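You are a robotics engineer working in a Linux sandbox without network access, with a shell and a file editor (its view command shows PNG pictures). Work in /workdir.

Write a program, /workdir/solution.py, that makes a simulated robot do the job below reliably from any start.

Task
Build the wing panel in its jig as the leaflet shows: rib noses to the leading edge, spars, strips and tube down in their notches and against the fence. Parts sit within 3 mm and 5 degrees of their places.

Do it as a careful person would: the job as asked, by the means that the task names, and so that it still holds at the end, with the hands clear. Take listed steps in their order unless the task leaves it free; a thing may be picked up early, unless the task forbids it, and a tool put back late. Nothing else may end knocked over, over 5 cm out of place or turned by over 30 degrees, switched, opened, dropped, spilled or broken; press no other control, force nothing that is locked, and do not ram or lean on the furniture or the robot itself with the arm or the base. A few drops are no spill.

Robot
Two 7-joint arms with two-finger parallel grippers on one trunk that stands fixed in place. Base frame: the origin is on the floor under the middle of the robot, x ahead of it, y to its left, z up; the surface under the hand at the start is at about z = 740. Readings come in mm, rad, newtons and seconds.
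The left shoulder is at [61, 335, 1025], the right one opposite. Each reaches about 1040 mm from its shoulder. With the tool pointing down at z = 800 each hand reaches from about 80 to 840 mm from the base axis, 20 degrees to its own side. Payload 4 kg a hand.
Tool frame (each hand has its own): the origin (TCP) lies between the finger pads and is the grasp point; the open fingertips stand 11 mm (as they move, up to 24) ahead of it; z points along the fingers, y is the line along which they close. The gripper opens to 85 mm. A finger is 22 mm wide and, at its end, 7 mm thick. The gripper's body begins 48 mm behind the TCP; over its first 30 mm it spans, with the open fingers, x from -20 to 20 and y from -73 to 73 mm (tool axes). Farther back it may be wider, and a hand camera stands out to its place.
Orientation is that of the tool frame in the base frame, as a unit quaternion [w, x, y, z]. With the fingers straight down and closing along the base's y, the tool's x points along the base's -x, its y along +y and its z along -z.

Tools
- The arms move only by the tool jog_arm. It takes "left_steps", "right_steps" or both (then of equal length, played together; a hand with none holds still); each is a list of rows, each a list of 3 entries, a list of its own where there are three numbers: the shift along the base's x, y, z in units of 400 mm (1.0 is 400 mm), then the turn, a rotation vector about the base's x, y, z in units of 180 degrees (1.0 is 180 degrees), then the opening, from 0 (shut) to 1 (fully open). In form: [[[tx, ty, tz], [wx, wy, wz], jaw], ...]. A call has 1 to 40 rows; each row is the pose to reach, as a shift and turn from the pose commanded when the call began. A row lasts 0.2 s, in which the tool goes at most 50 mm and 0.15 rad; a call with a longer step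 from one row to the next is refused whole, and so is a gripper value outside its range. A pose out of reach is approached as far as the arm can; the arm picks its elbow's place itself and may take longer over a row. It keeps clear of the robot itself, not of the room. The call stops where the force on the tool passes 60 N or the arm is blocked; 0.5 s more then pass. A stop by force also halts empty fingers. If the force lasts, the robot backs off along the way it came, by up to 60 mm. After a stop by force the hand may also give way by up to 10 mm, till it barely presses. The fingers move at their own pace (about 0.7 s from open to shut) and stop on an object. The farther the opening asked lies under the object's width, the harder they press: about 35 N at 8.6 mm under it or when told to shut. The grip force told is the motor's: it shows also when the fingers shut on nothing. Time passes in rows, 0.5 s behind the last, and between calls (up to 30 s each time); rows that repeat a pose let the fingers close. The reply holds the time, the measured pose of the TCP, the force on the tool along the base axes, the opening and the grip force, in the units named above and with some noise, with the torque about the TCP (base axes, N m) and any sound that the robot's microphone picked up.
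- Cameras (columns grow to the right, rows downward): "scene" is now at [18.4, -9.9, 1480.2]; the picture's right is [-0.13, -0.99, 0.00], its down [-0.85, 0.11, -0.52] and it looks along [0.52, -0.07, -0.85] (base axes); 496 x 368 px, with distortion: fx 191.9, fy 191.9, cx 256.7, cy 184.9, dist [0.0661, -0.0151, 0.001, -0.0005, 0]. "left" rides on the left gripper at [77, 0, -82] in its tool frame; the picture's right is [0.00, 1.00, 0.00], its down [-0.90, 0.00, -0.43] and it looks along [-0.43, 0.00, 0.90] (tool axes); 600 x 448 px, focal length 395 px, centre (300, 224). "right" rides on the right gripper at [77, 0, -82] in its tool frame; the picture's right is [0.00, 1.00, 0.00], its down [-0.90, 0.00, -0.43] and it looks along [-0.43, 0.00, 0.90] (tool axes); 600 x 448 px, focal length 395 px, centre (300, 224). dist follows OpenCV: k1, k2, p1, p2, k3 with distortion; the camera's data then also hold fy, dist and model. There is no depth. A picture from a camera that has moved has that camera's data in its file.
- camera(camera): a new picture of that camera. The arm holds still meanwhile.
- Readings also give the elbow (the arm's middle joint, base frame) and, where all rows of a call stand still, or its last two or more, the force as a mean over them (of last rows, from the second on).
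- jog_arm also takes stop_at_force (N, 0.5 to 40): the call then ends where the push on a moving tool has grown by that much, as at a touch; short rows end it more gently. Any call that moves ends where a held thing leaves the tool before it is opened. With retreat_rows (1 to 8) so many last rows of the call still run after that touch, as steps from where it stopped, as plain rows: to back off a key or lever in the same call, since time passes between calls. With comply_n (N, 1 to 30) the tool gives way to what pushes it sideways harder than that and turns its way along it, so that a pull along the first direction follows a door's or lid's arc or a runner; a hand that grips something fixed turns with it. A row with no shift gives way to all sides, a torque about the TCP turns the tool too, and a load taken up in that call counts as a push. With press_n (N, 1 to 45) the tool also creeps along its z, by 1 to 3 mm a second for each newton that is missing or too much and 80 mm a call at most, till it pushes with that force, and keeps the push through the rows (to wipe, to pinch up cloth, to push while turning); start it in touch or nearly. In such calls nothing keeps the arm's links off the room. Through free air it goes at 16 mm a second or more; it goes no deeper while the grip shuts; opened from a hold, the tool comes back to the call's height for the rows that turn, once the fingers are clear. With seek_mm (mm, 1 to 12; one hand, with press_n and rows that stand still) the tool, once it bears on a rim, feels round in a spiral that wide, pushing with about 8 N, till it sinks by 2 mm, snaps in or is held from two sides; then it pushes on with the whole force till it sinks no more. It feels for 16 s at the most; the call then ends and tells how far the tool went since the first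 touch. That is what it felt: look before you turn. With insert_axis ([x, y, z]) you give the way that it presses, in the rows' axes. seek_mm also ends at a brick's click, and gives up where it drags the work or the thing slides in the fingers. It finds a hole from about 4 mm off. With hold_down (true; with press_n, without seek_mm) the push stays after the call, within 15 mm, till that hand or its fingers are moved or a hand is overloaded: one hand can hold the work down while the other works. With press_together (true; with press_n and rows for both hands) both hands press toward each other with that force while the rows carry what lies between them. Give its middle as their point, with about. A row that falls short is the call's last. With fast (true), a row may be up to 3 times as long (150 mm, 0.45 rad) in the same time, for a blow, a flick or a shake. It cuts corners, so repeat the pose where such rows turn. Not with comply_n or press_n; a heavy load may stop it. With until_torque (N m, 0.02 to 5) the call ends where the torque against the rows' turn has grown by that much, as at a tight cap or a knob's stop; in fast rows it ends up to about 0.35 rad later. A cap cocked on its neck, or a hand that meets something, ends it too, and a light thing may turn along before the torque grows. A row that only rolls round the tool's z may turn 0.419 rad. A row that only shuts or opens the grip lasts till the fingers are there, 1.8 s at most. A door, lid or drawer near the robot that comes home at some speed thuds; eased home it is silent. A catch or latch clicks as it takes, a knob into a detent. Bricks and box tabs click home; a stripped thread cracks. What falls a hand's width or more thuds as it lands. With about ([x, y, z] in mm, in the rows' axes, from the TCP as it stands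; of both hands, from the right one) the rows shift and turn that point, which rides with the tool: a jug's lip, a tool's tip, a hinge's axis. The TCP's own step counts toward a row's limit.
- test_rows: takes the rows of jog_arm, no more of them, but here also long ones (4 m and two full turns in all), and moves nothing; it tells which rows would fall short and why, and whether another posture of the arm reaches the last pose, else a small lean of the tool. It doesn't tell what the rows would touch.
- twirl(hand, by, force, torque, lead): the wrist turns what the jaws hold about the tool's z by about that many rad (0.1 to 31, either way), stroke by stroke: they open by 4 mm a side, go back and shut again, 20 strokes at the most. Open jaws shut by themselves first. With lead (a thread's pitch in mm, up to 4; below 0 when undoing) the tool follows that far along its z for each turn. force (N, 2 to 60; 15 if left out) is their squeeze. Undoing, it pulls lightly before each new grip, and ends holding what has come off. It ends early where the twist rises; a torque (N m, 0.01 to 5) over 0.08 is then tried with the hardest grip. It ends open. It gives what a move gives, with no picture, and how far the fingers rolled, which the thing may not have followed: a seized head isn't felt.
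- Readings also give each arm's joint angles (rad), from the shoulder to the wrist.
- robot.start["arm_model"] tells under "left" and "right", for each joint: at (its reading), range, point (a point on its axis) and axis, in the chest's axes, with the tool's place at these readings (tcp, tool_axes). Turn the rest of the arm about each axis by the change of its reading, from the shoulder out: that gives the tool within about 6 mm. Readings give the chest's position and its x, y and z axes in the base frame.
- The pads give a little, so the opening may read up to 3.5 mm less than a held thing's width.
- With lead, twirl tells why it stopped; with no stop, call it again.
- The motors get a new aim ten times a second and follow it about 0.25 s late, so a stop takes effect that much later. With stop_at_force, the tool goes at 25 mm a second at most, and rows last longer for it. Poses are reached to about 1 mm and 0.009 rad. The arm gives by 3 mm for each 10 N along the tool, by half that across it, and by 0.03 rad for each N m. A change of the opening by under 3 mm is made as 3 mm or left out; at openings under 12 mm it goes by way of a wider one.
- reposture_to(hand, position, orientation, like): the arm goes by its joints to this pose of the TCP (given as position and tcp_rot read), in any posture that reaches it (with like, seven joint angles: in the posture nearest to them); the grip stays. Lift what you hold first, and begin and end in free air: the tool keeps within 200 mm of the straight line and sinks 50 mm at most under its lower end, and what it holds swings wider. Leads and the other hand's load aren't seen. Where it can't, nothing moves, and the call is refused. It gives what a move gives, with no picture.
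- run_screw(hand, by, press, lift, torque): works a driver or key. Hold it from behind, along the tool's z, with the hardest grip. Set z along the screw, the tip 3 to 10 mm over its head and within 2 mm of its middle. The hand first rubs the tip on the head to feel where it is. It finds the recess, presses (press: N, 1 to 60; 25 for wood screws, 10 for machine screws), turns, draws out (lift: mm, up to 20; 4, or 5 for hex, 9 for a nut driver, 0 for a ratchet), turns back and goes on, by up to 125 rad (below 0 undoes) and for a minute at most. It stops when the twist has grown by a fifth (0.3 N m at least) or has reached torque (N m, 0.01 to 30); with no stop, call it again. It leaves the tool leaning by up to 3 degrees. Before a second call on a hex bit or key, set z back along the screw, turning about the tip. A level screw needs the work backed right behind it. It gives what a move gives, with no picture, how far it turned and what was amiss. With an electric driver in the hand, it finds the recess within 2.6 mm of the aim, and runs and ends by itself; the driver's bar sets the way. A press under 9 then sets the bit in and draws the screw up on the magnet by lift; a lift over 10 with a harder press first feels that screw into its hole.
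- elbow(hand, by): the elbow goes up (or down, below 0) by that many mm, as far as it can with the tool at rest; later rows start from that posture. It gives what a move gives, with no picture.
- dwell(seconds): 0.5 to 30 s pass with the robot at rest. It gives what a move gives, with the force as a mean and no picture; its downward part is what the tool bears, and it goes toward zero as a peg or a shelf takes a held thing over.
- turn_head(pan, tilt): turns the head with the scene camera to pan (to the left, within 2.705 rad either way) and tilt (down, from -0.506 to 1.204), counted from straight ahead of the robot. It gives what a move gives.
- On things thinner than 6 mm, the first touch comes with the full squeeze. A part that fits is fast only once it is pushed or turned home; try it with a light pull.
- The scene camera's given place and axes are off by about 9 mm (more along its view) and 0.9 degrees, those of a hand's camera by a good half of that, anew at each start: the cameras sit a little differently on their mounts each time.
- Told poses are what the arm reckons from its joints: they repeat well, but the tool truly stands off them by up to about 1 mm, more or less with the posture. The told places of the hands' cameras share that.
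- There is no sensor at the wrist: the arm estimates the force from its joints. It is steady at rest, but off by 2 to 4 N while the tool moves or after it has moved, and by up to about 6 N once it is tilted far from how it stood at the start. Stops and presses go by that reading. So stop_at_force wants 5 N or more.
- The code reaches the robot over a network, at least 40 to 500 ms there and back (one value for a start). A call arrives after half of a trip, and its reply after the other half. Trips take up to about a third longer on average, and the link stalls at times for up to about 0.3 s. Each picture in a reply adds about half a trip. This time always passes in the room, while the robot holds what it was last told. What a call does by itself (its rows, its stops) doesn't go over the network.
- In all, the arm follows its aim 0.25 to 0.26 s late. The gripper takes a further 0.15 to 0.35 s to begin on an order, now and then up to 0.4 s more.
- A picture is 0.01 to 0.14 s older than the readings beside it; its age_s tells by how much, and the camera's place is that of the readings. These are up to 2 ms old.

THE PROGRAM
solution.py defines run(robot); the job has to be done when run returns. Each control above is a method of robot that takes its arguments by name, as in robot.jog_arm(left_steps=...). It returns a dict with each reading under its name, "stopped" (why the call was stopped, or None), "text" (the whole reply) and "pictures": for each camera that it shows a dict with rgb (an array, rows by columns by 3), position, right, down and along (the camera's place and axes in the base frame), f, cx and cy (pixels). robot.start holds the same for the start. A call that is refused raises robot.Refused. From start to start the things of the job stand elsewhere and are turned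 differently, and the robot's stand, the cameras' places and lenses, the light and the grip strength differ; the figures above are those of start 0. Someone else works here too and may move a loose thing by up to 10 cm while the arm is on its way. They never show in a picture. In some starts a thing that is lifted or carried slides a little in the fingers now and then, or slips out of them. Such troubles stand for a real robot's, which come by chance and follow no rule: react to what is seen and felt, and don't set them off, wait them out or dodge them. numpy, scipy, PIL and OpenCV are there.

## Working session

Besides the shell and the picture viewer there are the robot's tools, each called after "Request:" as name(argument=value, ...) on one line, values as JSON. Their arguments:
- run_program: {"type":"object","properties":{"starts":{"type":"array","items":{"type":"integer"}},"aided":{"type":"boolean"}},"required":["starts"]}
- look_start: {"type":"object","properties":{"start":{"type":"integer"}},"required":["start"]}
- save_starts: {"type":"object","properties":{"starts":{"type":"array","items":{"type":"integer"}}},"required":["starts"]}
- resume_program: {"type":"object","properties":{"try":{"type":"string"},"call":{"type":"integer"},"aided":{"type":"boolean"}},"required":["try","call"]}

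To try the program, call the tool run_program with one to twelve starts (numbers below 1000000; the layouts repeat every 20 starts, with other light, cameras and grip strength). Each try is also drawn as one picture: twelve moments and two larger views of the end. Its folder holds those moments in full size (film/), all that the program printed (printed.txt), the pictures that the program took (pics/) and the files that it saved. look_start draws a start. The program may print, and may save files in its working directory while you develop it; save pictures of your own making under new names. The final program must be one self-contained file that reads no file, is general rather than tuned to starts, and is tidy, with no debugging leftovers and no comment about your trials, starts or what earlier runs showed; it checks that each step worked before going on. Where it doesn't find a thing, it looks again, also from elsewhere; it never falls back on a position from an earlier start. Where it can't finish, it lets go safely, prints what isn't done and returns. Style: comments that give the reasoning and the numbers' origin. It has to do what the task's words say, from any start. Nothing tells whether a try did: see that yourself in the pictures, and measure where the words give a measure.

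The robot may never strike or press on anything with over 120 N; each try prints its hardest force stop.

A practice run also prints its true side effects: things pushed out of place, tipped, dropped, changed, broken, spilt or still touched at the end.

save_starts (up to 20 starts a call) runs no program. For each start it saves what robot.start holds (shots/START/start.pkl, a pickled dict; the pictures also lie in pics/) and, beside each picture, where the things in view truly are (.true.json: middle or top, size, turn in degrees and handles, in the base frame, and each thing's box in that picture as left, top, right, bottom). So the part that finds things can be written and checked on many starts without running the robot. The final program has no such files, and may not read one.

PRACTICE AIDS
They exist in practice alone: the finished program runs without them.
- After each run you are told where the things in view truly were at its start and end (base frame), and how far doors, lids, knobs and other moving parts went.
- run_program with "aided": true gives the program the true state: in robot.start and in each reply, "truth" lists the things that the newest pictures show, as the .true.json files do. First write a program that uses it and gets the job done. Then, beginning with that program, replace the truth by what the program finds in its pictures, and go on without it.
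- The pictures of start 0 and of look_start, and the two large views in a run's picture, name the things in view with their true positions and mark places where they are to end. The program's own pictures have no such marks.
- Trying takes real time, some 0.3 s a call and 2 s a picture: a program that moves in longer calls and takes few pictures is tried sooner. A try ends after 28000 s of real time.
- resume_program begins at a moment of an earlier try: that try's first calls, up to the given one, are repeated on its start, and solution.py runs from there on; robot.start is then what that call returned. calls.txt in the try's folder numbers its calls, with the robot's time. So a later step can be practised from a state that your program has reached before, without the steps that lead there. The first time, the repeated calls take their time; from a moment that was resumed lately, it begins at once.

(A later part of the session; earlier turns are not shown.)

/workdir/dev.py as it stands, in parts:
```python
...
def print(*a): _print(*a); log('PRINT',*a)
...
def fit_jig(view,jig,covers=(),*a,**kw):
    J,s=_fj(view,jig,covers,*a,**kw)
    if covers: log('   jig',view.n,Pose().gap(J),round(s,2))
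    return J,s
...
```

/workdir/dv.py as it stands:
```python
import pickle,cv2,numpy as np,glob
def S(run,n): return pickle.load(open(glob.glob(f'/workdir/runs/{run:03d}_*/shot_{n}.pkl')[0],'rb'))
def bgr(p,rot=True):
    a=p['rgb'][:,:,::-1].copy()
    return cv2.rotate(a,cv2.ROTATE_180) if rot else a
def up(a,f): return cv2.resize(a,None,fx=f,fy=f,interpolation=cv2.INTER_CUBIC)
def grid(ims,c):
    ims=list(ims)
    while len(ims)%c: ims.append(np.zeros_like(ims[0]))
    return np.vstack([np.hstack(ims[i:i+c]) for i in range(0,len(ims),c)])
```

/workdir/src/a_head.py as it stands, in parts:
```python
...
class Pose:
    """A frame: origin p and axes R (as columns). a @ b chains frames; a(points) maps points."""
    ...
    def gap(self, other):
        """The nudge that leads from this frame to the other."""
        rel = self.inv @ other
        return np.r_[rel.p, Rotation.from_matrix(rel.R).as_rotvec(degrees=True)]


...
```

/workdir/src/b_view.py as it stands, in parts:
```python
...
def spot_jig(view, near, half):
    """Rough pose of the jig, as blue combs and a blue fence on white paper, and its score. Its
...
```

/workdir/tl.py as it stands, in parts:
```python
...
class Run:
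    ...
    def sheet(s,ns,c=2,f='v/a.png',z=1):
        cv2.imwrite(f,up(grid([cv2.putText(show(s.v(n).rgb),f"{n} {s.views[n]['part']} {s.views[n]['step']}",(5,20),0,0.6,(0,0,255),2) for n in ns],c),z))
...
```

Request:
run_program(starts=[43,44,45,46,53,54,55,56,57,58,59,60], aided=true)

```text
start 43: the program ran to its end; ended at 183 s after 66 calls; force stops 0; side effects: none; picture: runs/022_start43/film.png
truly, at the start (base frame, mm): plywood rib middle [502.0, -543.0, 769.0], turned -106.0 degrees; plywood rib middle [540.0, -410.0, 769.0], turned -106.0 degrees; plywood rib middle [521.0, -476.0, 769.0], turned -106.0 degrees; balsa rib middle [546.0, -388.0, 769.0], turned -106.0 degrees; balsa rib middle [533.0, -432.0, 769.0], turned -106.0 degrees; balsa rib middle [527.0, -454.0, 769.0], turned -106.0 degrees; balsa rib middle [515.0, -499.0, 769.0], turned -106.0 degrees; balsa rib middle [509.0, -521.0, 769.0], turned -106.0 degrees; balsa rib middle [496.0, -565.0, 769.0], turned -106.0 degrees; trailing edge middle [501.0, 308.0, 756.0], turned 2.0 degrees; leading edge middle [502.0, 266.0, 759.0], turned 2.0 degrees; carbon strip middle [503.0, 234.0, 755.0], turned 2.0 degrees; spruce spar middle [504.0, 205.0, 756.0], turned 2.0 degrees; carbon strip middle [505.0, 177.0, 755.0], turned 2.0 degrees; spruce spar middle [506.0, 148.0, 756.0], turned 2.0 degrees; brass joiner tube middle [355.0, 67.0, 744.0], turned -66.0 degrees
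truly, at the end (base frame, mm): plywood rib middle [502.0, -543.0, 769.0], turned -106.0 degrees; plywood rib middle [540.0, -410.0, 769.0], turned -106.0 degrees; plywood rib middle [521.0, -476.0, 769.0], turned -106.0 degrees; balsa rib middle [546.0, -388.0, 769.0], turned -106.0 degrees; balsa rib middle [533.0, -432.0, 769.0], turned -106.0 degrees; balsa rib middle [527.0, -454.0, 769.0], turned -106.0 degrees; balsa rib middle [515.0, -499.0, 769.0], turned -106.0 degrees; balsa rib middle [509.0, -521.0, 769.0], turned -106.0 degrees; balsa rib middle [496.0, -565.0, 769.0], turned -106.0 degrees; trailing edge middle [501.0, 308.0, 756.0], turned 2.0 degrees; leading edge middle [502.0, 266.0, 759.0], turned 2.0 degrees; carbon strip middle [503.0, 234.0, 755.0], turned 2.0 degrees; spruce spar middle [504.0, 205.0, 756.0], turned 2.0 degrees; carbon strip middle [505.0, 177.0, 755.0], turned 2.0 degrees; spruce spar middle [506.0, 148.0, 756.0], turned 2.0 degrees; brass joiner tube middle [355.0, 67.0, 744.0], turned -66.0 degrees
Stopped: the right camera's pictures of the jig do not agree. Not done: lower spar, rib 1, rib 2, rib 3, rib 4, rib 5, rib 6, rib 7, rib 8, rib 9, leading edge, trailing edge, joiner tube, wing tip, top spar, front strip, rear strip.

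start 44: the program ran to its end; ended at 3449 s after 1293 calls; force stops 0; side effects: none; picture: runs/022_start44/film.png
truly, at the start (base frame, mm): plywood rib middle [444.0, -399.0, 769.0], turned -76.0 degrees; plywood rib middle [411.0, -265.0, 769.0], turned -76.0 degrees; plywood rib middle [428.0, -332.0, 769.0], turned -76.0 degrees; balsa rib middle [406.0, -243.0, 769.0], turned -76.0 degrees; balsa rib middle [417.0, -287.0, 769.0], turned -76.0 degrees; balsa rib middle [422.0, -310.0, 769.0], turned -76.0 degrees; balsa rib middle [433.0, -354.0, 769.0], turned -76.0 degrees; balsa rib middle [438.0, -377.0, 769.0], turned -76.0 degrees; balsa rib middle [449.0, -421.0, 769.0], turned -76.0 degrees; trailing edge middle [402.0, 418.0, 756.0], turned 1.0 degrees; leading edge middle [403.0, 376.0, 759.0], turned 1.0 degrees; carbon strip middle [404.0, 344.0, 755.0], turned 1.0 degrees; spruce spar middle [404.0, 315.0, 756.0], turned 1.0 degrees; carbon strip middle [405.0, 286.0, 755.0], turned 1.0 degrees; spruce spar middle [405.0, 257.0, 756.0], turned 1.0 degrees; brass joiner tube middle [288.0, 131.0, 744.0], turned 15.0 degrees
truly, at the end (base frame, mm): plywood rib middle [456.0, 205.0, 775.0], turned -90.0 degrees; plywood rib middle [456.0, 165.0, 775.0], turned -90.0 degrees; plywood rib middle [455.0, 126.0, 775.0], turned -90.0 degrees; balsa rib middle [456.0, 85.0, 775.0], turned -90.0 degrees; balsa rib middle [414.0, -288.0, 765.0], turned -131.0 degrees; balsa rib middle [456.0, 45.0, 775.0], turned -90.0 degrees; balsa rib middle [456.0, 6.0, 775.0], turned -90.0 degrees; balsa rib middle [456.0, -34.0, 775.0], turned -90.0 degrees; balsa rib middle [456.0, -75.0, 775.0], turned -90.0 degrees; trailing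 edge middle [402.0, 418.0, 756.0], turned 1.0 degrees; leading edge middle [403.0, 376.0, 759.0], turned 1.0 degrees; carbon strip middle [404.0, 344.0, 755.0], turned 1.0 degrees; spruce spar middle [404.0, 315.0, 756.0], turned 1.0 degrees; carbon strip middle [405.0, 286.0, 755.0], turned 1.0 degrees; spruce spar middle [483.0, 46.0, 766.0], turned -90.0 degrees; brass joiner tube middle [288.0, 131.0, 744.0], turned 15.0 degrees
rib 5: it slipped out of the fingers
rib 9: it is not to be found
rib 9: it is not to be found
rib 9: it is not to be found
rib 9: it is not to be found
rib 9: it is not to be found
rib 9: it is not to be found
rib 9: it is not to be found
rib 9: it is not to be found
Stopped: the rib 9 could not be put in. Not done: rib 9, leading edge, trailing edge, joiner tube, wing tip, top spar, front strip, rear strip.

start 45: the program ran to its end; ended at 1431 s after 630 calls; force stops 0; side effects: none; picture: runs/022_start45/film.png
truly, at the start (base frame, mm): plywood rib middle [406.0, -322.0, 769.0], turned -91.0 degrees; plywood rib middle [407.0, -184.0, 769.0], turned -91.0 degrees; plywood rib middle [406.0, -253.0, 769.0], turned -91.0 degrees; balsa rib middle [408.0, -161.0, 769.0], turned -91.0 degrees; balsa rib middle [407.0, -207.0, 769.0], turned -91.0 degrees; balsa rib middle [407.0, -230.0, 769.0], turned -91.0 degrees; balsa rib middle [406.0, -276.0, 769.0], turned -91.0 degrees; balsa rib middle [406.0, -299.0, 769.0], turned -91.0 degrees; balsa rib middle [405.0, -345.0, 769.0], turned -91.0 degrees; trailing edge middle [480.0, 492.0, 756.0], turned 14.0 degrees; leading edge middle [491.0, 452.0, 759.0], turned 14.0 degrees; carbon strip middle [499.0, 421.0, 755.0], turned 14.0 degrees; spruce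 spar middle [506.0, 393.0, 756.0], turned 14.0 degrees; carbon strip middle [513.0, 364.0, 755.0], turned 14.0 degrees; spruce spar middle [520.0, 336.0, 756.0], turned 14.0 degrees; brass joiner tube middle [319.0, 174.0, 744.0], turned -27.0 degrees
truly, at the end (base frame, mm): plywood rib middle [506.0, 175.0, 775.0], turned -90.0 degrees; plywood rib middle [506.0, 255.0, 775.0], turned -90.0 degrees; plywood rib middle [506.0, 215.0, 775.0], turned -90.0 degrees; balsa rib middle [506.0, 135.0, 775.0], turned -90.0 degrees; balsa rib middle [506.0, 95.0, 775.0], turned -90.0 degrees; balsa rib middle [506.0, -25.0, 775.0], turned -90.0 degrees; balsa rib middle [506.0, 55.0, 775.0], turned -90.0 degrees; balsa rib middle [506.0, 15.0, 775.0], turned -90.0 degrees; balsa rib middle [506.0, -65.0, 775.0], turned -90.0 degrees; trailing edge middle [418.0, 96.0, 766.0], turned -90.0 degrees; leading edge middle [588.0, 96.0, 769.0], turned -90.0 degrees; carbon strip middle [468.0, 95.0, 778.0], turned -90.0 degrees; spruce spar middle [533.0, 95.0, 785.0], turned -90.0 degrees; carbon strip middle [561.0, 96.0, 782.0], turned -90.0 degrees; spruce spar middle [533.0, 95.0, 766.0], turned -90.0 degrees; brass joiner tube middle [505.0, 209.0, 779.0], turned -90.0 degrees

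start 46: the program ran to its end; ended at 1663 s after 677 calls; force stops 0; side effects: none; picture: runs/022_start46/film.png
truly, at the start (base frame, mm): plywood rib middle [663.0, -550.0, 769.0], turned -117.0 degrees; plywood rib middle [726.0, -427.0, 769.0], turned -117.0 degrees; plywood rib middle [694.0, -489.0, 769.0], turned -117.0 degrees; balsa rib middle [737.0, -407.0, 769.0], turned -117.0 degrees; balsa rib middle [716.0, -448.0, 769.0], turned -117.0 degrees; balsa rib middle [705.0, -468.0, 769.0], turned -117.0 degrees; balsa rib middle [684.0, -509.0, 769.0], turned -117.0 degrees; balsa rib middle [673.0, -530.0, 769.0], turned -117.0 degrees; balsa rib middle [652.0, -570.0, 769.0], turned -117.0 degrees; trailing edge middle [627.0, 304.0, 756.0], turned -1.0 degrees; leading edge middle [626.0, 262.0, 759.0], turned -1.0 degrees; carbon strip middle [626.0, 230.0, 755.0], turned -1.0 degrees; spruce spar middle [625.0, 201.0, 756.0], turned -1.0 degrees; carbon strip middle [625.0, 172.0, 755.0], turned -1.0 degrees; spruce spar middle [625.0, 143.0, 756.0], turned -1.0 degrees; brass joiner tube middle [485.0, -60.0, 744.0], turned 118.0 degrees
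truly, at the end (base frame, mm): plywood rib middle [656.0, -25.0, 775.0], turned -90.0 degrees; plywood rib middle [656.0, 55.0, 775.0], turned -90.0 degrees; plywood rib middle [656.0, 15.0, 775.0], turned -90.0 degrees; balsa rib middle [656.0, -65.0, 775.0], turned -90.0 degrees; balsa rib middle [656.0, -225.0, 775.0], turned -90.0 degrees; balsa rib middle [656.0, -105.0, 775.0], turned -90.0 degrees; balsa rib middle [656.0, -145.0, 775.0], turned -90.0 degrees; balsa rib middle [656.0, -185.0, 775.0], turned -90.0 degrees; balsa rib middle [656.0, -265.0, 775.0], turned -90.0 degrees; trailing edge middle [568.0, -105.0, 766.0], turned -90.0 degrees; leading edge middle [738.0, -105.0, 769.0], turned -90.0 degrees; carbon strip middle [618.0, -104.0, 778.0], turned -90.0 degrees; spruce spar middle [683.0, -105.0, 785.0], turned -90.0 degrees; carbon strip middle [711.0, -104.0, 782.0], turned -90.0 degrees; spruce spar middle [683.0, -104.0, 766.0], turned -90.0 degrees; brass joiner tube middle [656.0, 9.0, 779.0], turned 90.0 degrees

start 53: the program ran to its end; ended at 1414 s after 614 calls; force stops 0; side effects: none; picture: runs/022_start53/film.png
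truly, at the start (base frame, mm): plywood rib middle [673.0, -364.0, 769.0], turned -86.0 degrees; plywood rib middle [663.0, -226.0, 769.0], turned -86.0 degrees; plywood rib middle [668.0, -295.0, 769.0], turned -86.0 degrees; balsa rib middle [661.0, -203.0, 769.0], turned -86.0 degrees; balsa rib middle [664.0, -249.0, 769.0], turned -86.0 degrees; balsa rib middle [666.0, -272.0, 769.0], turned -86.0 degrees; balsa rib middle [669.0, -318.0, 769.0], turned -86.0 degrees; balsa rib middle [671.0, -341.0, 769.0], turned -86.0 degrees; balsa rib middle [674.0, -387.0, 769.0], turned -86.0 degrees; trailing edge middle [570.0, 437.0, 756.0], turned 5.0 degrees; leading edge middle [573.0, 395.0, 759.0], turned 5.0 degrees; carbon strip middle [576.0, 363.0, 755.0], turned 5.0 degrees; spruce spar middle [579.0, 334.0, 756.0], turned 5.0 degrees; carbon strip middle [581.0, 305.0, 755.0], turned 5.0 degrees; spruce spar middle [584.0, 276.0, 756.0], turned 5.0 degrees; brass joiner tube middle [417.0, 106.0, 744.0], turned -25.0 degrees
truly, at the end (base frame, mm): plywood rib middle [606.0, 165.0, 775.0], turned -90.0 degrees; plywood rib middle [606.0, 205.0, 775.0], turned -90.0 degrees; plywood rib middle [606.0, 125.0, 775.0], turned -90.0 degrees; balsa rib middle [606.0, 85.0, 775.0], turned -90.0 degrees; balsa rib middle [606.0, 5.0, 775.0], turned -90.0 degrees; balsa rib middle [606.0, 45.0, 775.0], turned -90.0 degrees; balsa rib middle [606.0, -75.0, 775.0], turned -90.0 degrees; balsa rib middle [606.0, -115.0, 775.0], turned -90.0 degrees; trailing edge middle [518.0, 46.0, 766.0], turned -90.0 degrees; leading edge middle [688.0, 45.0, 769.0], turned -90.0 degrees; carbon strip middle [568.0, 46.0, 778.0], turned -90.0 degrees; spruce spar middle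 [633.0, 45.0, 785.0], turned -90.0 degrees; carbon strip middle [661.0, 46.0, 782.0], turned -90.0 degrees; spruce spar middle [633.0, 45.0, 766.0], turned -90.0 degrees; brass joiner tube middle [605.0, 160.0, 779.0], turned -90.0 degrees; wing tip middle [599.0, -137.0, 768.0], turned -91.0 degrees

start 54: the program ran to its end; ended at 1577 s after 750 calls; force stops 0; side effects: none; picture: runs/022_start54/film.png
truly, at the start (base frame, mm): plywood rib middle [508.0, -550.0, 769.0], turned -91.0 degrees; plywood rib middle [511.0, -412.0, 769.0], turned -91.0 degrees; plywood rib middle [510.0, -481.0, 769.0], turned -91.0 degrees; balsa rib middle [512.0, -389.0, 769.0], turned -91.0 degrees; balsa rib middle [511.0, -435.0, 769.0], turned -91.0 degrees; balsa rib middle [510.0, -458.0, 769.0], turned -91.0 degrees; balsa rib middle [509.0, -504.0, 769.0], turned -91.0 degrees; balsa rib middle [509.0, -527.0, 769.0], turned -91.0 degrees; balsa rib middle [508.0, -573.0, 769.0], turned -91.0 degrees; trailing edge middle [453.0, 313.0, 756.0], turned 6.0 degrees; leading edge middle [458.0, 271.0, 759.0], turned 6.0 degrees; carbon strip middle [462.0, 239.0, 755.0], turned 6.0 degrees; spruce spar middle [465.0, 210.0, 756.0], turned 6.0 degrees; carbon strip middle [468.0, 181.0, 755.0], turned 6.0 degrees; spruce spar middle [471.0, 152.0, 756.0], turned 6.0 degrees; brass joiner tube middle [278.0, -14.0, 744.0], turned -98.0 degrees
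truly, at the end (base frame, mm): plywood rib middle [507.0, 15.0, 775.0], turned -90.0 degrees; plywood rib middle [507.0, 55.0, 775.0], turned -90.0 degrees; plywood rib middle [506.0, -25.0, 775.0], turned -90.0 degrees; balsa rib middle [506.0, -65.0, 775.0], turned -90.0 degrees; balsa rib middle [506.0, -105.0, 775.0], turned -90.0 degrees; balsa rib middle [506.0, -145.0, 775.0], turned -90.0 degrees; balsa rib middle [506.0, -185.0, 775.0], turned -90.0 degrees; balsa rib middle [506.0, -225.0, 775.0], turned -90.0 degrees; balsa rib middle [506.0, -264.0, 776.0], turned -90.0 degrees; trailing edge middle [418.0, -104.0, 766.0], turned -90.0 degrees; leading edge middle [588.0, -104.0, 769.0], turned -90.0 degrees; carbon strip middle [469.0, -105.0, 778.0], turned -90.0 degrees; spruce spar middle [533.0, -104.0, 785.0], turned -90.0 degrees; carbon strip middle [561.0, -104.0, 782.0], turned -90.0 degrees; spruce spar middle [533.0, -104.0, 766.0], turned -90.0 degrees; brass joiner tube middle [506.0, 10.0, 779.0], turned -90.0 degrees
rib 4: it slipped out of the fingers

start 55: the program ran to its end; ended at 1725 s after 785 calls; force stops 0; side effects: none; picture: runs/022_start55/film.png
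truly, at the start (base frame, mm): plywood rib middle [664.0, -453.0, 769.0], turned -98.0 degrees; plywood rib middle [683.0, -317.0, 769.0], turned -98.0 degrees; plywood rib middle [674.0, -385.0, 769.0], turned -98.0 degrees; balsa rib middle [686.0, -294.0, 769.0], turned -98.0 degrees; balsa rib middle [680.0, -340.0, 769.0], turned -98.0 degrees; balsa rib middle [677.0, -362.0, 769.0], turned -98.0 degrees; balsa rib middle [671.0, -408.0, 769.0], turned -98.0 degrees; balsa rib middle [668.0, -431.0, 769.0], turned -98.0 degrees; balsa rib middle [661.0, -476.0, 769.0], turned -98.0 degrees; trailing edge middle [693.0, 402.0, 756.0], turned 12.0 degrees; leading edge middle [702.0, 361.0, 759.0], turned 12.0 degrees; carbon strip middle [709.0, 329.0, 755.0], turned 12.0 degrees; spruce spar middle [715.0, 301.0, 756.0], turned 12.0 degrees; carbon strip middle [721.0, 273.0, 755.0], turned 12.0 degrees; spruce spar middle [726.0, 244.0, 756.0], turned 12.0 degrees; brass joiner tube middle [476.0, 113.0, 744.0], turned 131.0 degrees
truly, at the end (base frame, mm): plywood rib middle [657.0, 115.0, 775.0], turned -90.0 degrees; plywood rib middle [657.0, 155.0, 775.0], turned -90.0 degrees; plywood rib middle [657.0, 75.0, 775.0], turned -90.0 degrees; balsa rib middle [656.0, 35.0, 775.0], turned -90.0 degrees; balsa rib middle [656.0, -5.0, 775.0], turned -90.0 degrees; balsa rib middle [656.0, -45.0, 775.0], turned -90.0 degrees; balsa rib middle [656.0, -85.0, 775.0], turned -90.0 degrees; balsa rib middle [656.0, -125.0, 775.0], turned -90.0 degrees; balsa rib middle [656.0, -165.0, 775.0], turned -90.0 degrees; trailing edge middle [568.0, -5.0, 766.0], turned -90.0 degrees; leading edge middle [738.0, -4.0, 769.0], turned -90.0 degrees; carbon strip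 middle [618.0, -5.0, 778.0], turned -90.0 degrees; spruce spar middle [683.0, -4.0, 785.0], turned -90.0 degrees; carbon strip middle [712.0, -5.0, 782.0], turned -90.0 degrees; spruce spar middle [683.0, -6.0, 766.0], turned -90.0 degrees; brass joiner tube middle [656.0, 110.0, 779.0], turned 90.0 degrees

start 56: the program ran to its end; ended at 1310 s after 656 calls; force stops 0; side effects: none; picture: runs/022_start56/film.png
truly, at the start (base frame, mm): plywood rib middle [642.0, -462.0, 769.0], turned -91.0 degrees; plywood rib middle [645.0, -324.0, 769.0], turned -91.0 degrees; plywood rib middle [643.0, -393.0, 769.0], turned -91.0 degrees; balsa rib middle [645.0, -301.0, 769.0], turned -91.0 degrees; balsa rib middle [644.0, -347.0, 769.0], turned -91.0 degrees; balsa rib middle [644.0, -370.0, 769.0], turned -91.0 degrees; balsa rib middle [643.0, -416.0, 769.0], turned -91.0 degrees; balsa rib middle [642.0, -439.0, 769.0], turned -91.0 degrees; balsa rib middle [642.0, -485.0, 769.0], turned -91.0 degrees; trailing edge middle [631.0, 427.0, 756.0], turned -3.0 degrees; leading edge middle [629.0, 385.0, 759.0], turned -3.0 degrees; carbon strip middle [627.0, 353.0, 755.0], turned -3.0 degrees; spruce spar middle [625.0, 324.0, 756.0], turned -3.0 degrees; carbon strip middle [624.0, 295.0, 755.0], turned -3.0 degrees; spruce spar middle [622.0, 266.0, 756.0], turned -3.0 degrees; brass joiner tube middle [478.0, 187.0, 744.0], turned -91.0 degrees
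truly, at the end (base frame, mm): plywood rib middle [657.0, 115.0, 775.0], turned -90.0 degrees; plywood rib middle [657.0, 155.0, 775.0], turned -90.0 degrees; plywood rib middle [657.0, 75.0, 775.0], turned -90.0 degrees; balsa rib middle [656.0, 35.0, 775.0], turned -90.0 degrees; balsa rib middle [656.0, -5.0, 775.0], turned -90.0 degrees; balsa rib middle [656.0, -125.0, 775.0], turned -90.0 degrees; balsa rib middle [656.0, -45.0, 775.0], turned -90.0 degrees; balsa rib middle [656.0, -85.0, 775.0], turned -90.0 degrees; balsa rib middle [656.0, -165.0, 775.0], turned -90.0 degrees; trailing edge middle [568.0, -5.0, 766.0], turned -90.0 degrees; leading edge middle [738.0, -4.0, 769.0], turned -90.0 degrees; carbon strip middle [618.0, -5.0, 778.0], turned -90.0 degrees; spruce spar middle [683.0, -4.0, 785.0], turned -90.0 degrees; carbon strip middle [711.0, -4.0, 782.0], turned -90.0 degrees; spruce spar middle [683.0, -4.0, 766.0], turned -90.0 degrees; brass joiner tube middle [656.0, 110.0, 779.0], turned -90.0 degrees

start 57: the program ran to its end; ended at 2284 s after 916 calls; force stops 0; side effects: none; picture: runs/022_start57/film.png
truly, at the start (base frame, mm): plywood rib middle [627.0, -377.0, 769.0], turned -85.0 degrees; plywood rib middle [614.0, -240.0, 769.0], turned -85.0 degrees; plywood rib middle [621.0, -308.0, 769.0], turned -85.0 degrees; balsa rib middle [612.0, -217.0, 769.0], turned -85.0 degrees; balsa rib middle [616.0, -262.0, 769.0], turned -85.0 degrees; balsa rib middle [618.0, -285.0, 769.0], turned -85.0 degrees; balsa rib middle [623.0, -331.0, 769.0], turned -85.0 degrees; balsa rib middle [625.0, -354.0, 769.0], turned -85.0 degrees; balsa rib middle [629.0, -400.0, 769.0], turned -85.0 degrees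; trailing edge middle [512.0, 427.0, 756.0], turned 1.0 degrees; leading edge middle [513.0, 385.0, 759.0], turned 1.0 degrees; carbon strip middle [514.0, 353.0, 755.0], turned 1.0 degrees; spruce spar middle [515.0, 324.0, 756.0], turned 1.0 degrees; carbon strip middle [516.0, 295.0, 755.0], turned 1.0 degrees; spruce spar middle [516.0, 266.0, 756.0], turned 1.0 degrees; brass joiner tube middle [366.0, 89.0, 744.0], turned 44.0 degrees
truly, at the end (base frame, mm): plywood rib middle [555.0, 165.0, 775.0], turned -90.0 degrees; plywood rib middle [555.0, 205.0, 775.0], turned -90.0 degrees; plywood rib middle [555.0, 125.0, 775.0], turned -90.0 degrees; balsa rib middle [555.0, 85.0, 775.0], turned -90.0 degrees; balsa rib middle [556.0, -35.0, 775.0], turned -90.0 degrees; balsa rib middle [556.0, -75.0, 775.0], turned -90.0 degrees; balsa rib middle [556.0, -115.0, 776.0], turned -90.0 degrees; balsa rib middle [556.0, 45.0, 775.0], turned -90.0 degrees; balsa rib middle [556.0, 5.0, 775.0], turned -90.0 degrees; trailing edge middle [468.0, 46.0, 766.0], turned -90.0 degrees; leading edge middle [638.0, 45.0, 769.0], turned -90.0 degrees; carbon strip middle [512.0, 353.0, 755.0], turned 1.0 degrees; spruce spar middle [583.0, 46.0, 785.0], turned -90.0 degrees; carbon strip middle [611.0, 45.0, 782.0], turned -90.0 degrees; spruce spar middle [583.0, 45.0, 766.0], turned -90.0 degrees; brass joiner tube middle [554.0, 159.0, 779.0], turned -90.0 degrees
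wing tip: it no longer lies where it was
rear strip: it does not go into its place
rear strip: the fingers cannot get at it
rear strip: the fingers cannot get at it
rear strip: the fingers cannot get at it
rear strip: the fingers cannot get at it
rear strip: the fingers cannot get at it
rear strip: the fingers cannot get at it
rear strip: the fingers cannot get at it
Stopped: the rear strip could not be put in. Not done: rear strip.

start 58: the program ran to its end; ended at 1647 s after 695 calls; force stops 0; side effects: none; picture: runs/022_start58/film.png
truly, at the start (base frame, mm): plywood rib middle [658.0, -380.0, 769.0], turned -104.0 degrees; plywood rib middle [691.0, -246.0, 769.0], turned -104.0 degrees; plywood rib middle [674.0, -313.0, 769.0], turned -104.0 degrees; balsa rib middle [696.0, -224.0, 769.0], turned -104.0 degrees; balsa rib middle [685.0, -268.0, 769.0], turned -104.0 degrees; balsa rib middle [680.0, -291.0, 769.0], turned -104.0 degrees; balsa rib middle [669.0, -335.0, 769.0], turned -104.0 degrees; balsa rib middle [663.0, -358.0, 769.0], turned -104.0 degrees; balsa rib middle [652.0, -402.0, 769.0], turned -104.0 degrees; trailing edge middle [698.0, 436.0, 756.0], turned -5.0 degrees; leading edge middle [695.0, 395.0, 759.0], turned -5.0 degrees; carbon strip middle [692.0, 363.0, 755.0], turned -5.0 degrees; spruce spar middle [689.0, 334.0, 756.0], turned -5.0 degrees; carbon strip middle [687.0, 305.0, 755.0], turned -5.0 degrees; spruce spar middle [684.0, 276.0, 756.0], turned -5.0 degrees; brass joiner tube middle [468.0, 94.0, 744.0], turned -111.0 degrees
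truly, at the end (base frame, mm): plywood rib middle [656.0, 125.0, 775.0], turned -90.0 degrees; plywood rib middle [656.0, 205.0, 775.0], turned -90.0 degrees; plywood rib middle [656.0, 165.0, 775.0], turned -90.0 degrees; balsa rib middle [656.0, 85.0, 775.0], turned -90.0 degrees; balsa rib middle [656.0, 45.0, 775.0], turned -90.0 degrees; balsa rib middle [656.0, 5.0, 775.0], turned -90.0 degrees; balsa rib middle [656.0, -35.0, 775.0], turned -90.0 degrees; balsa rib middle [656.0, -75.0, 775.0], turned -90.0 degrees; balsa rib middle [656.0, -115.0, 775.0], turned -90.0 degrees; trailing edge middle [568.0, 46.0, 766.0], turned -90.0 degrees; leading edge middle [738.0, 46.0, 769.0], turned -90.0 degrees; carbon strip middle [619.0, 46.0, 778.0], turned -90.0 degrees; spruce spar middle [683.0, 46.0, 785.0], turned -90.0 degrees; carbon strip middle [711.0, 45.0, 782.0], turned -90.0 degrees; spruce spar middle [683.0, 45.0, 766.0], turned -90.0 degrees; brass joiner tube middle [655.0, 159.0, 779.0], turned 90.0 degrees
rib 2: it no longer lies where it was

start 59: the program ran to its end; ended at 1487 s after 652 calls; force stops 0; side effects: none; picture: runs/022_start59/film.png
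truly, at the start (base frame, mm): plywood rib middle [594.0, -464.0, 769.0], turned -80.0 degrees; plywood rib middle [570.0, -329.0, 769.0], turned -80.0 degrees; plywood rib middle [582.0, -397.0, 769.0], turned -80.0 degrees; balsa rib middle [565.0, -306.0, 769.0], turned -80.0 degrees; balsa rib middle [574.0, -351.0, 769.0], turned -80.0 degrees; balsa rib middle [578.0, -374.0, 769.0], turned -80.0 degrees; balsa rib middle [586.0, -419.0, 769.0], turned -80.0 degrees; balsa rib middle [590.0, -442.0, 769.0], turned -80.0 degrees; balsa rib middle [598.0, -487.0, 769.0], turned -80.0 degrees; trailing edge middle [614.0, 347.0, 756.0], turned -13.0 degrees; leading edge middle [605.0, 306.0, 759.0], turned -13.0 degrees; carbon strip middle [598.0, 275.0, 755.0], turned -13.0 degrees; spruce spar middle [591.0, 247.0, 756.0], turned -13.0 degrees; carbon strip middle [585.0, 219.0, 755.0], turned -13.0 degrees; spruce spar middle [579.0, 190.0, 756.0], turned -13.0 degrees; brass joiner tube middle [465.0, 30.0, 744.0], turned -77.0 degrees
truly, at the end (base frame, mm): plywood rib middle [656.0, 25.0, 775.0], turned -90.0 degrees; plywood rib middle [656.0, 105.0, 775.0], turned -90.0 degrees; plywood rib middle [656.0, 65.0, 775.0], turned -90.0 degrees; balsa rib middle [656.0, -15.0, 775.0], turned -90.0 degrees; balsa rib middle [656.0, -55.0, 775.0], turned -90.0 degrees; balsa rib middle [656.0, -95.0, 775.0], turned -90.0 degrees; balsa rib middle [656.0, -214.0, 775.0], turned -90.0 degrees; balsa rib middle [656.0, -135.0, 775.0], turned -90.0 degrees; balsa rib middle [656.0, -175.0, 775.0], turned -90.0 degrees; trailing edge middle [568.0, -55.0, 766.0], turned -90.0 degrees; leading edge middle [739.0, -54.0, 769.0], turned -90.0 degrees; carbon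 strip middle [617.0, -54.0, 778.0], turned -90.0 degrees; spruce spar middle [683.0, -54.0, 785.0], turned -90.0 degrees; carbon strip middle [711.0, -54.0, 782.0], turned -90.0 degrees; spruce spar middle [683.0, -55.0, 766.0], turned -90.0 degrees; brass joiner tube middle [655.0, 60.0, 779.0], turned -90.0 degrees

start 60: the program ran to its end; ended at 1435 s after 637 calls; force stops 0; side effects: none; picture: runs/022_start60/film.png
truly, at the start (base frame, mm): plywood rib middle [519.0, -417.0, 769.0], turned -99.0 degrees; plywood rib middle [540.0, -281.0, 769.0], turned -99.0 degrees; plywood rib middle [529.0, -349.0, 769.0], turned -99.0 degrees; balsa rib middle [543.0, -258.0, 769.0], turned -99.0 degrees; balsa rib middle [536.0, -304.0, 769.0], turned -99.0 degrees; balsa rib middle [533.0, -326.0, 769.0], turned -99.0 degrees; balsa rib middle [526.0, -372.0, 769.0], turned -99.0 degrees; balsa rib middle [523.0, -394.0, 769.0], turned -99.0 degrees; balsa rib middle [516.0, -440.0, 769.0], turned -99.0 degrees; trailing edge middle [565.0, 375.0, 756.0], turned 0.0 degrees; leading edge middle [566.0, 333.0, 759.0], turned 0.0 degrees; carbon strip middle [566.0, 301.0, 755.0], turned 0.0 degrees; spruce spar middle [566.0, 272.0, 756.0], turned 0.0 degrees; carbon strip middle [566.0, 243.0, 755.0], turned 0.0 degrees; spruce spar middle [566.0, 214.0, 756.0], turned 0.0 degrees; brass joiner tube middle [318.0, 36.0, 744.0], turned 83.0 degrees
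truly, at the end (base frame, mm): plywood rib middle [506.0, 75.0, 775.0], turned -90.0 degrees; plywood rib middle [506.0, 155.0, 775.0], turned -90.0 degrees; plywood rib middle [506.0, 115.0, 775.0], turned -90.0 degrees; balsa rib middle [506.0, 35.0, 775.0], turned -90.0 degrees; balsa rib middle [506.0, -5.0, 775.0], turned -90.0 degrees; balsa rib middle [506.0, -45.0, 775.0], turned -90.0 degrees; balsa rib middle [506.0, -85.0, 775.0], turned -90.0 degrees; balsa rib middle [506.0, -125.0, 775.0], turned -90.0 degrees; balsa rib middle [506.0, -165.0, 775.0], turned -90.0 degrees; trailing edge middle [418.0, -5.0, 766.0], turned -90.0 degrees; leading edge middle [589.0, -4.0, 769.0], turned -90.0 degrees; carbon strip middle [468.0, -5.0, 778.0], turned -90.0 degrees; spruce spar middle [533.0, -5.0, 785.0], turned -90.0 degrees; carbon strip middle [561.0, -4.0, 782.0], turned -90.0 degrees; spruce spar middle [533.0, -4.0, 766.0], turned -90.0 degrees; brass joiner tube middle [505.0, 110.0, 779.0], turned 90.0 degrees
```

```bash
cd /workdir; python ev.py '022*' 2; grep -h REFUSED runs/022*/log.txt | sed 's/REFUSED [0-9]*//' | cut -c1-150 | sort | uniq -c | sort -rn | head; grep -c UNSEATED runs/022*/log.txt | tr '\n' ' '; cat runs/022_start43/log.txt | cut -c1-150
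```

```text
022_start43 end 182.8 worst 0.0 BAD lower spar[-62. 395.  -3.]y-88t0 rib 1[  -2. -322.    0.]y-16t0 rib 2[  -2. -282.    0.]y-16t0 rib 3[  -2. -242.    0.]y-16t0 rib 4[   4. -180.    0.]y-16t0 rib 5[   4. -140.    0.]y-16t0 rib 6[   4. -100.    0.]y-16t0 rib 7[  4. -60.   0.]y-16t0 rib 8[  4. -20.   0.]y-16t0 rib 9[ 4. 20.  0.]y-16t0 leading edge[-121.  513.   -3.]y92t0 trailing edge[ 48. 555.  -4.]y92t0 joiner tube[-185.  199.  -28.]y24t0 top spar[-62. 395. -23.]y-88t0 front strip[-91. 424. -21.]y-88t0 rear strip[  2. 424. -17.]y-88t0
    PRINT Stopped: the right camera's pictures of the jig do not agree. Not done: lower spar, rib 1, rib 2, rib 3, rib 4, rib 5, rib 6, rib 7, rib 8, rib 
022_start44 end 3449.0 worst 1.0 BAD rib 9[-0. 39.  0.]y-0t0 leading edge[-134.  330.   -9.]y91t0 trailing edge[ 34. 372. -10.]y91t0 joiner tube[-167.  -30.  -34.]y-75t0 top spar[  0.  -0. -19.]y-0t0 front strip[-106.  240.  -27.]y-89t0 rear strip[-13. 240. -23.]y-89t0
   slides 220:rib 5/pick[ -2 -11  41]t174w0.0
    PRINT rib 5: it slipped out of the fingers
    PRINT rib 9: it is not to be found
022_start45 end 1430.6 worst 2.0 OK
022_start46 end 1663.1 worst 2.3 OK
   slides 318:rib 8/insert[0 1 3]t2w3.2
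022_start53 end 1413.6 worst 1.3 OK
   slides 351:rib 9/lower[-1  0 -2]t5w3.2
022_start54 end 1576.9 worst 1.5 OK
    PRINT rib 4: it slipped out of the fingers
022_start55 end 1724.9 worst 2.0 OK
022_start56 end 1310.0 worst 1.7 OK
022_start57 end 2283.9 worst 2.3 BAD rear strip[93. -1.  4.]y0t0
    PRINT wing tip: it no longer lies where it was
    PRINT rear strip: it does not go into its place
022_start58 end 1646.7 worst 2.0 OK
    PRINT rib 2: it no longer lies where it was
022_start59 end 1486.4 worst 1.7 OK
022_start60 end 1434.8 worst 1.7 OK
      6     survey reposture_to it found no way there; nothing moved
runs/022_start43/log.txt:0 runs/022_start44/log.txt:0 runs/022_start45/log.txt:1 runs/022_start46/log.txt:2 runs/022_start53/log.txt:0 runs/022_start54/log.txt:2 runs/022_start55/log.txt:4 runs/022_start56/log.txt:0 runs/022_start57/log.txt:4 runs/022_start58/log.txt:2 runs/022_start59/log.txt:1 runs/022_start60/log.txt:1 cal [-1.07 -0.7   1.97  0.06  0.2  -0.15] [-10.67  12.82  -0.2 ] 0.07 0.73
cal [-20.35  -8.77  -7.89  -0.04   0.03  -0.32] [ 5.49 28.85  1.46] 0.23 10.94
cal [-20.53  -8.98  -8.17  -0.05   0.02  -0.31] [ 5.76 29.04  1.12] 0.22 11.03
   TROUBLE 64 calibrate the right camera's pictures of the jig do not agree
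   TROUBLE 64 prepare the right camera's pictures of the jig do not agree
PRINT Stopped: the right camera's pictures of the jig do not agree. Not done: lower spar, rib 1, rib 2, rib 3, rib 4, rib 5, rib 6, rib 7, rib 8, rib 
end 182.8
```

```bash
cd /workdir && cat > t52.py <<'E'
from tl import *
R=Run('022_start43')
for n,r in enumerate(R.views):
    if r['step']!='calibrate': continue
    v=R.v(n); v.camera=v.told
    s,sc=spot_jig(v,(0,0,0),(200,280)); f,sh=fit_jig(v,s,reaches=(12,8,4,2),doubt=(8,1))
    print(n,r['side'],s.p,round(s.yaw,1),round(sc,2),Pose().gap(f),round(sh,2))
R.sheet([7,8,9,10],2)
E
python t52.py
```

```text
0 left [-12.  12.   0.] 0.0 1.02 [-11.68  12.94   1.36   0.28   0.09  -0.08] 1.0
1 left [-12.  12.   0.] 0.0 0.92 [-10.49  13.74   1.45   0.06  -0.02  -0.15] 1.0
2 left [-12.  12.   0.] 0.0 0.84 [-10.46  12.27   1.97   0.11   0.03  -0.16] 1.0
3 left [-12.  16.   0.] 0.0 0.68 [-11.42  14.46   1.49   0.14  -0.15  -0.09] 1.0
7 right [-4.  8.  0.] 0.0 0.85 [-2.8   7.76 -2.93 -0.   -0.06 -0.11] 1.0
8 right [-16.  56.   0.] 0.0 0.85 [-14.39  48.82  -6.81  -0.02   0.15  -0.  ] 0.74
9 right [-4.  8.  0.] 0.0 0.69 [-5.81  8.24 -6.83 -0.11 -0.2  -0.03] 1.0
10 right [-4. 20.  0.] 0.0 0.56 [-5.52 20.04 -1.27  0.22 -0.1  -0.16] 1.0
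11 right [-4.  0.  0.] 0.0 1.01 [-3.1   7.95 -2.83  0.   -0.08 -0.12] 0.99
12 right [-16.  52.   0.] 0.0 0.72 [-14.15  49.02  -6.83   0.     0.18  -0.03] 0.8
13 right [-4.  8.  0.] 0.0 0.77 [-6.17  8.06 -6.73 -0.11 -0.17 -0.02] 1.0
14 right [-8. 20.  0.] 0.0 0.67 [-6.06 19.93 -1.57  0.17 -0.12 -0.17] 0.99
15 right [-4.  8.  0.] 0.0 1.0 [-3.19  7.82 -2.75 -0.01 -0.08 -0.14] 1.0
16 right [-16.  44.   0.] 0.0 0.58 [-14.52  49.18  -6.98  -0.07   0.17  -0.01] 0.77
17 right [-4.  8.  0.] 0.0 0.8 [-6.11  8.16 -6.49 -0.12 -0.21 -0.03] 1.0
18 right [-8. 20.  0.] 0.0 0.67 [-6.17 19.72 -1.67  0.16 -0.06 -0.17] 0.99
```

```bash
cd /workdir && grep -h -B9 -A5 UNSEATED runs/022*/log.txt | grep -E "fit seated|HUNT|lower " | cut -c1-140 | sed 's/  */ /g' | head -60
```

```text
 STOP 554 lower the force on the tool changed by as much
 lower 554 -2.47 [ 0.42 -0.3 -2.47 0.05 0.08 -0.04] [0.8, 0.4, 3.1] 6.0 T[ 0.8 -0.4 2.4] y0 t0
 fit seated [109] [ 0. -2.57 -8.62 -0.12 0. 0. ] [0.48 0.99] T[0.7 1.8 7.9] y-0 t0
 HUNT 595 ([55, 1, 26, -180, 4, 0], 'T[-1.6 -0.1 0.5] y180 t0')
 STOP 468 lower the force on the tool changed by as much
 lower 468 1.63 [ 0.12 -0.64 1.63 -0.23 -0. -0.1 ] [0.5, 2.4, 1.3] 8.0 T[-0.4 -0.1 -3. ] y-180 t1
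 fit seated [92] [ 0. -2.18 1.89 0.04 0. 0. ] [0.62 0.63] T[ 1.3 1.6 -2.2] y180 t0
 HUNT 497 ([4, 115, 26, -179, 86, 1], 'T[-0.3 -0.6 0.4] y-2 t0')
 lower 521 1.66 [-0.16 -0.67 17.87 -0.04 0.08 -0.04] [2.3, 1.6, 2.1] 26.8 
 fit seated [105] [-2.53 0. 5.98 0. -0.96 0. ] [0.39 0.21] 
 HUNT 549 ([-4, -181, 26, 1, 0, 0], '')
 STOP 621 lower the force on the tool changed by as much
 lower 621 -0.78 [ 0.58 -0.57 -0.78 -0.07 -0.16 0.26] [-2.7, 0.0, 1.4] 5.9 T[ 0.1 -1. 0.9] y-0 t0
 fit seated [126] [ 0. -1.27 -1.41 0.51 0. 0. ] [0.71 0.84] T[-1.2 1.5 0.3] y0 t0
 HUNT 651 ([55, 0, 26, 180, 1, 0], 'T[-0. 0.5 1.7] y-180 t0')
 STOP 677 lower the force on the tool changed by as much
 lower 677 -5.9 [ 0.08 -0.61 -5.9 0.31 -0. -0.06] [-0.5, 0.8, 3.3] 5.9 T[-0.2 -0.9 5.8] y0 t0
 fit seated [137] [ 0. -1.48 -1.58 0.44 0. 0. ] [0.69 0.79] T[-1.2 2.7 0.5] y0 t0
 HUNT 707 ([55, 0, 26, 180, 1, 0], 'T[0.4 0. 1.3] y-180 t0')
 lower 135 -0.11 [-0.46 0.69 -0.11 0.13 0.34 0.12] [-0.9, -0.1, 3.5] 2.6 T[-0.7 -0.3 -1.5] y-0 t0
 fit seated [31] [-0.97 0. 0.6 0. -0.12 0. ] [0.31 0.49] T[ 0.1 -0. -2.2] y-0 t0
 HUNT 163 ([0, 120, 8, 0, 0, 1], 'T[-0.6 -0. 0.5] y-0 t0')
 lower 189 1.35 [ 0.15 0.46 1.35 0.11 -0.08 -0.13] [-1.3, 1.0, 3.4] 2.6 T[-1.1 -0.5 -3. ] y0 t0
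 fit seated [45] [-0.88 0. 0.34 0. -0.04 0. ] [0.35 0.49] T[-0.1 -0. -2. ] y-0 t0
 HUNT 217 ([-1, 80, 0, 0, 0, -5], 'T[-0.4 -2.1 7.6] y-0 t0')
 lower 237 -0.11 [-0.27 0.42 5.6 0. 0.02 -0.11] [-0.6, 1.2, -0.3] 2.6 T[ 0.3 -0.2 -0.4] y0 t0
 fit seated [56] [-0.8 0. 0.79 0. -0.04 0. ] [0.32 0.5 ] T[ 0.8 -0. -2.4] y-0 t0
 HUNT 265 ([0, 79, 4, -1, -1, -8], 'T[ 0.6 -1.5 4.1] y0 t0')
 lower 284 -0.57 [-0.08 0.76 1.99 0.13 0.07 -0.04] [-0.3, 1.2, 0.1] 2.6 T[-0.9 -0.6 -1.7] y-0 t0
 fit seated [67] [-0.61 0. 0.52 0. 0.09 0. ] [0.33 0.48] T[ 0.6 -0. -2.2] y-0 t0
 HUNT 312 ([0, 79, 8, 0, 0, -1], 'T[0.2 0.1 0.1] y0 t0')
 lower 143 -0.59 [ 0.1 0.18 -0.59 0.23 0.27 0.08] [0.3, -0.6, 4.1] 2.9 T[ 0.6 0.1 -0.9] y-0 t0
 fit seated [31] [ 0.01 0. 0.59 0. -0.34 0. ] [0.38 0.49] T[ 1. 0.3 -1.4] y-0 t0
 HUNT 171 ([0, 121, 9, 0, 0, 1], 'T[ 0.5 -0. -0.2] y-0 t0')
 lower 194 -0.27 [ 0.15 0.2 -0.27 -0. -0.16 -0.29] [-0.7, -1.6, 4.8] 2.9 T[0.4 0. 0.1] y0 t0
 fit seated [44] [-0.68 0. 0.41 0. 0.17 0. ] [0.39 0.53] T[ 1.5 0.3 -1.2] y-0 t0
 HUNT 222 ([0, 80, 9, 0, 0, 0], 'T[ 1.2 0.2 -0.3] y0 t0')
 STOP 624 lower the force on the tool changed by as much
 lower 624 -1.0 [ 0.36 -0.05 -1. -0.59 -0.08 -0.04] [0.0, 0.8, 1.4] 8.0 T[-0. 0.5 -1.2] y0 t0
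 fit seated [127] [ 0. -2.04 -1.31 0.16 0. 0. ] [0.75 0.62] T[-0.4 1.4 0.5] y-0 t0
 HUNT 653 ([30, 0, 34, -1, -88, 1], 'T[-0.5 0.4 -0.3] y1 t0')
 STOP 681 lower the force on the tool changed by as much
 lower 681 -2.02 [ 1.92 0.17 -2.02 -0.16 -0.33 0.31] [0.6, 0.1, 2.5] 6.1 T[0.4 0.3 5.4] y0 t1
 fit seated [140] [ 0. -2.21 -6.45 -0.27 0. 0. ] [0.3 0.67] T[-0.4 1.4 6.1] y-0 t0
 HUNT 710 ([54, 0, 27, -180, 0, 0], 'T[ 0. -0.8 0.3] y180 t0')
 lower 135 1.88 [0.25 0.23 1.88 0.02 0.14 0.17] [-2.6, 1.6, 4.2] 3.1 T[-0.7 -0.1 -2.5] y-0 t0
 fit seated [31] [ 0.11 0. 0.79 0. -0.14 0. ] [0.36 0.47] T[ 0.3 0.2 -2. ] y0 t0
 HUNT 164 ([1, 120, 5, 0, 0, -5], 'T[-0.4 -1.9 3.5] y0 t0')
 lower 218 1.38 [ 0.6 -0.44 1.38 -0.1 -0.15 -0.06] [-2.2, 0.4, 5.0] 2.9 T[-1.1 0.5 -2.6] y0 t0
 fit seated [52] [-0.11 0. 0.15 0. -0.02 0. ] [0.35 0.52] T[-0.4 0.2 -1.4] y0 t0
 HUNT 246 ([0, 80, 8, 0, 0, 2], 'T[-0.9 0.1 0.5] y0 t0')
 STOP 482 lower the force on the tool changed by as much
 lower 482 -1.09 [ 0.42 -0.18 -1.09 0.08 -0.08 0.09] [-0.7, -1.2, 1.6] 8.1 T[ 2.1 -0.3 1.2] y-0 t0
 fit seated [91] [ 0. -1.41 1.71 0.54 0. 0. ] [0.68 0.58] T[ 1.5 0.6 -1.4] y-0 t0
 HUNT 511 ([0, 115, 22, 0, 3, 0], 'T[1.8 0.2 0.7] y0 t0')
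 STOP 571 lower the force on the tool changed by as much
 lower 571 -1.07 [ 0.02 -0.43 -1.07 0.03 -0. 0.05] [-2.9, 0.2, 0.0] 6.1 T[ 0.8 -1.8 0.7] y-0 t0
 fit seated [109] [ 0. -2.32 -8.19 0.03 0. 0. ] [0.56 0.89] T[-0.3 0.8 7.7] y-0 t0
 HUNT 600 ([58, 0, 29, -177, -88, 177], 'T[ 0.6 -1.4 -0.2] y177 t0')
```

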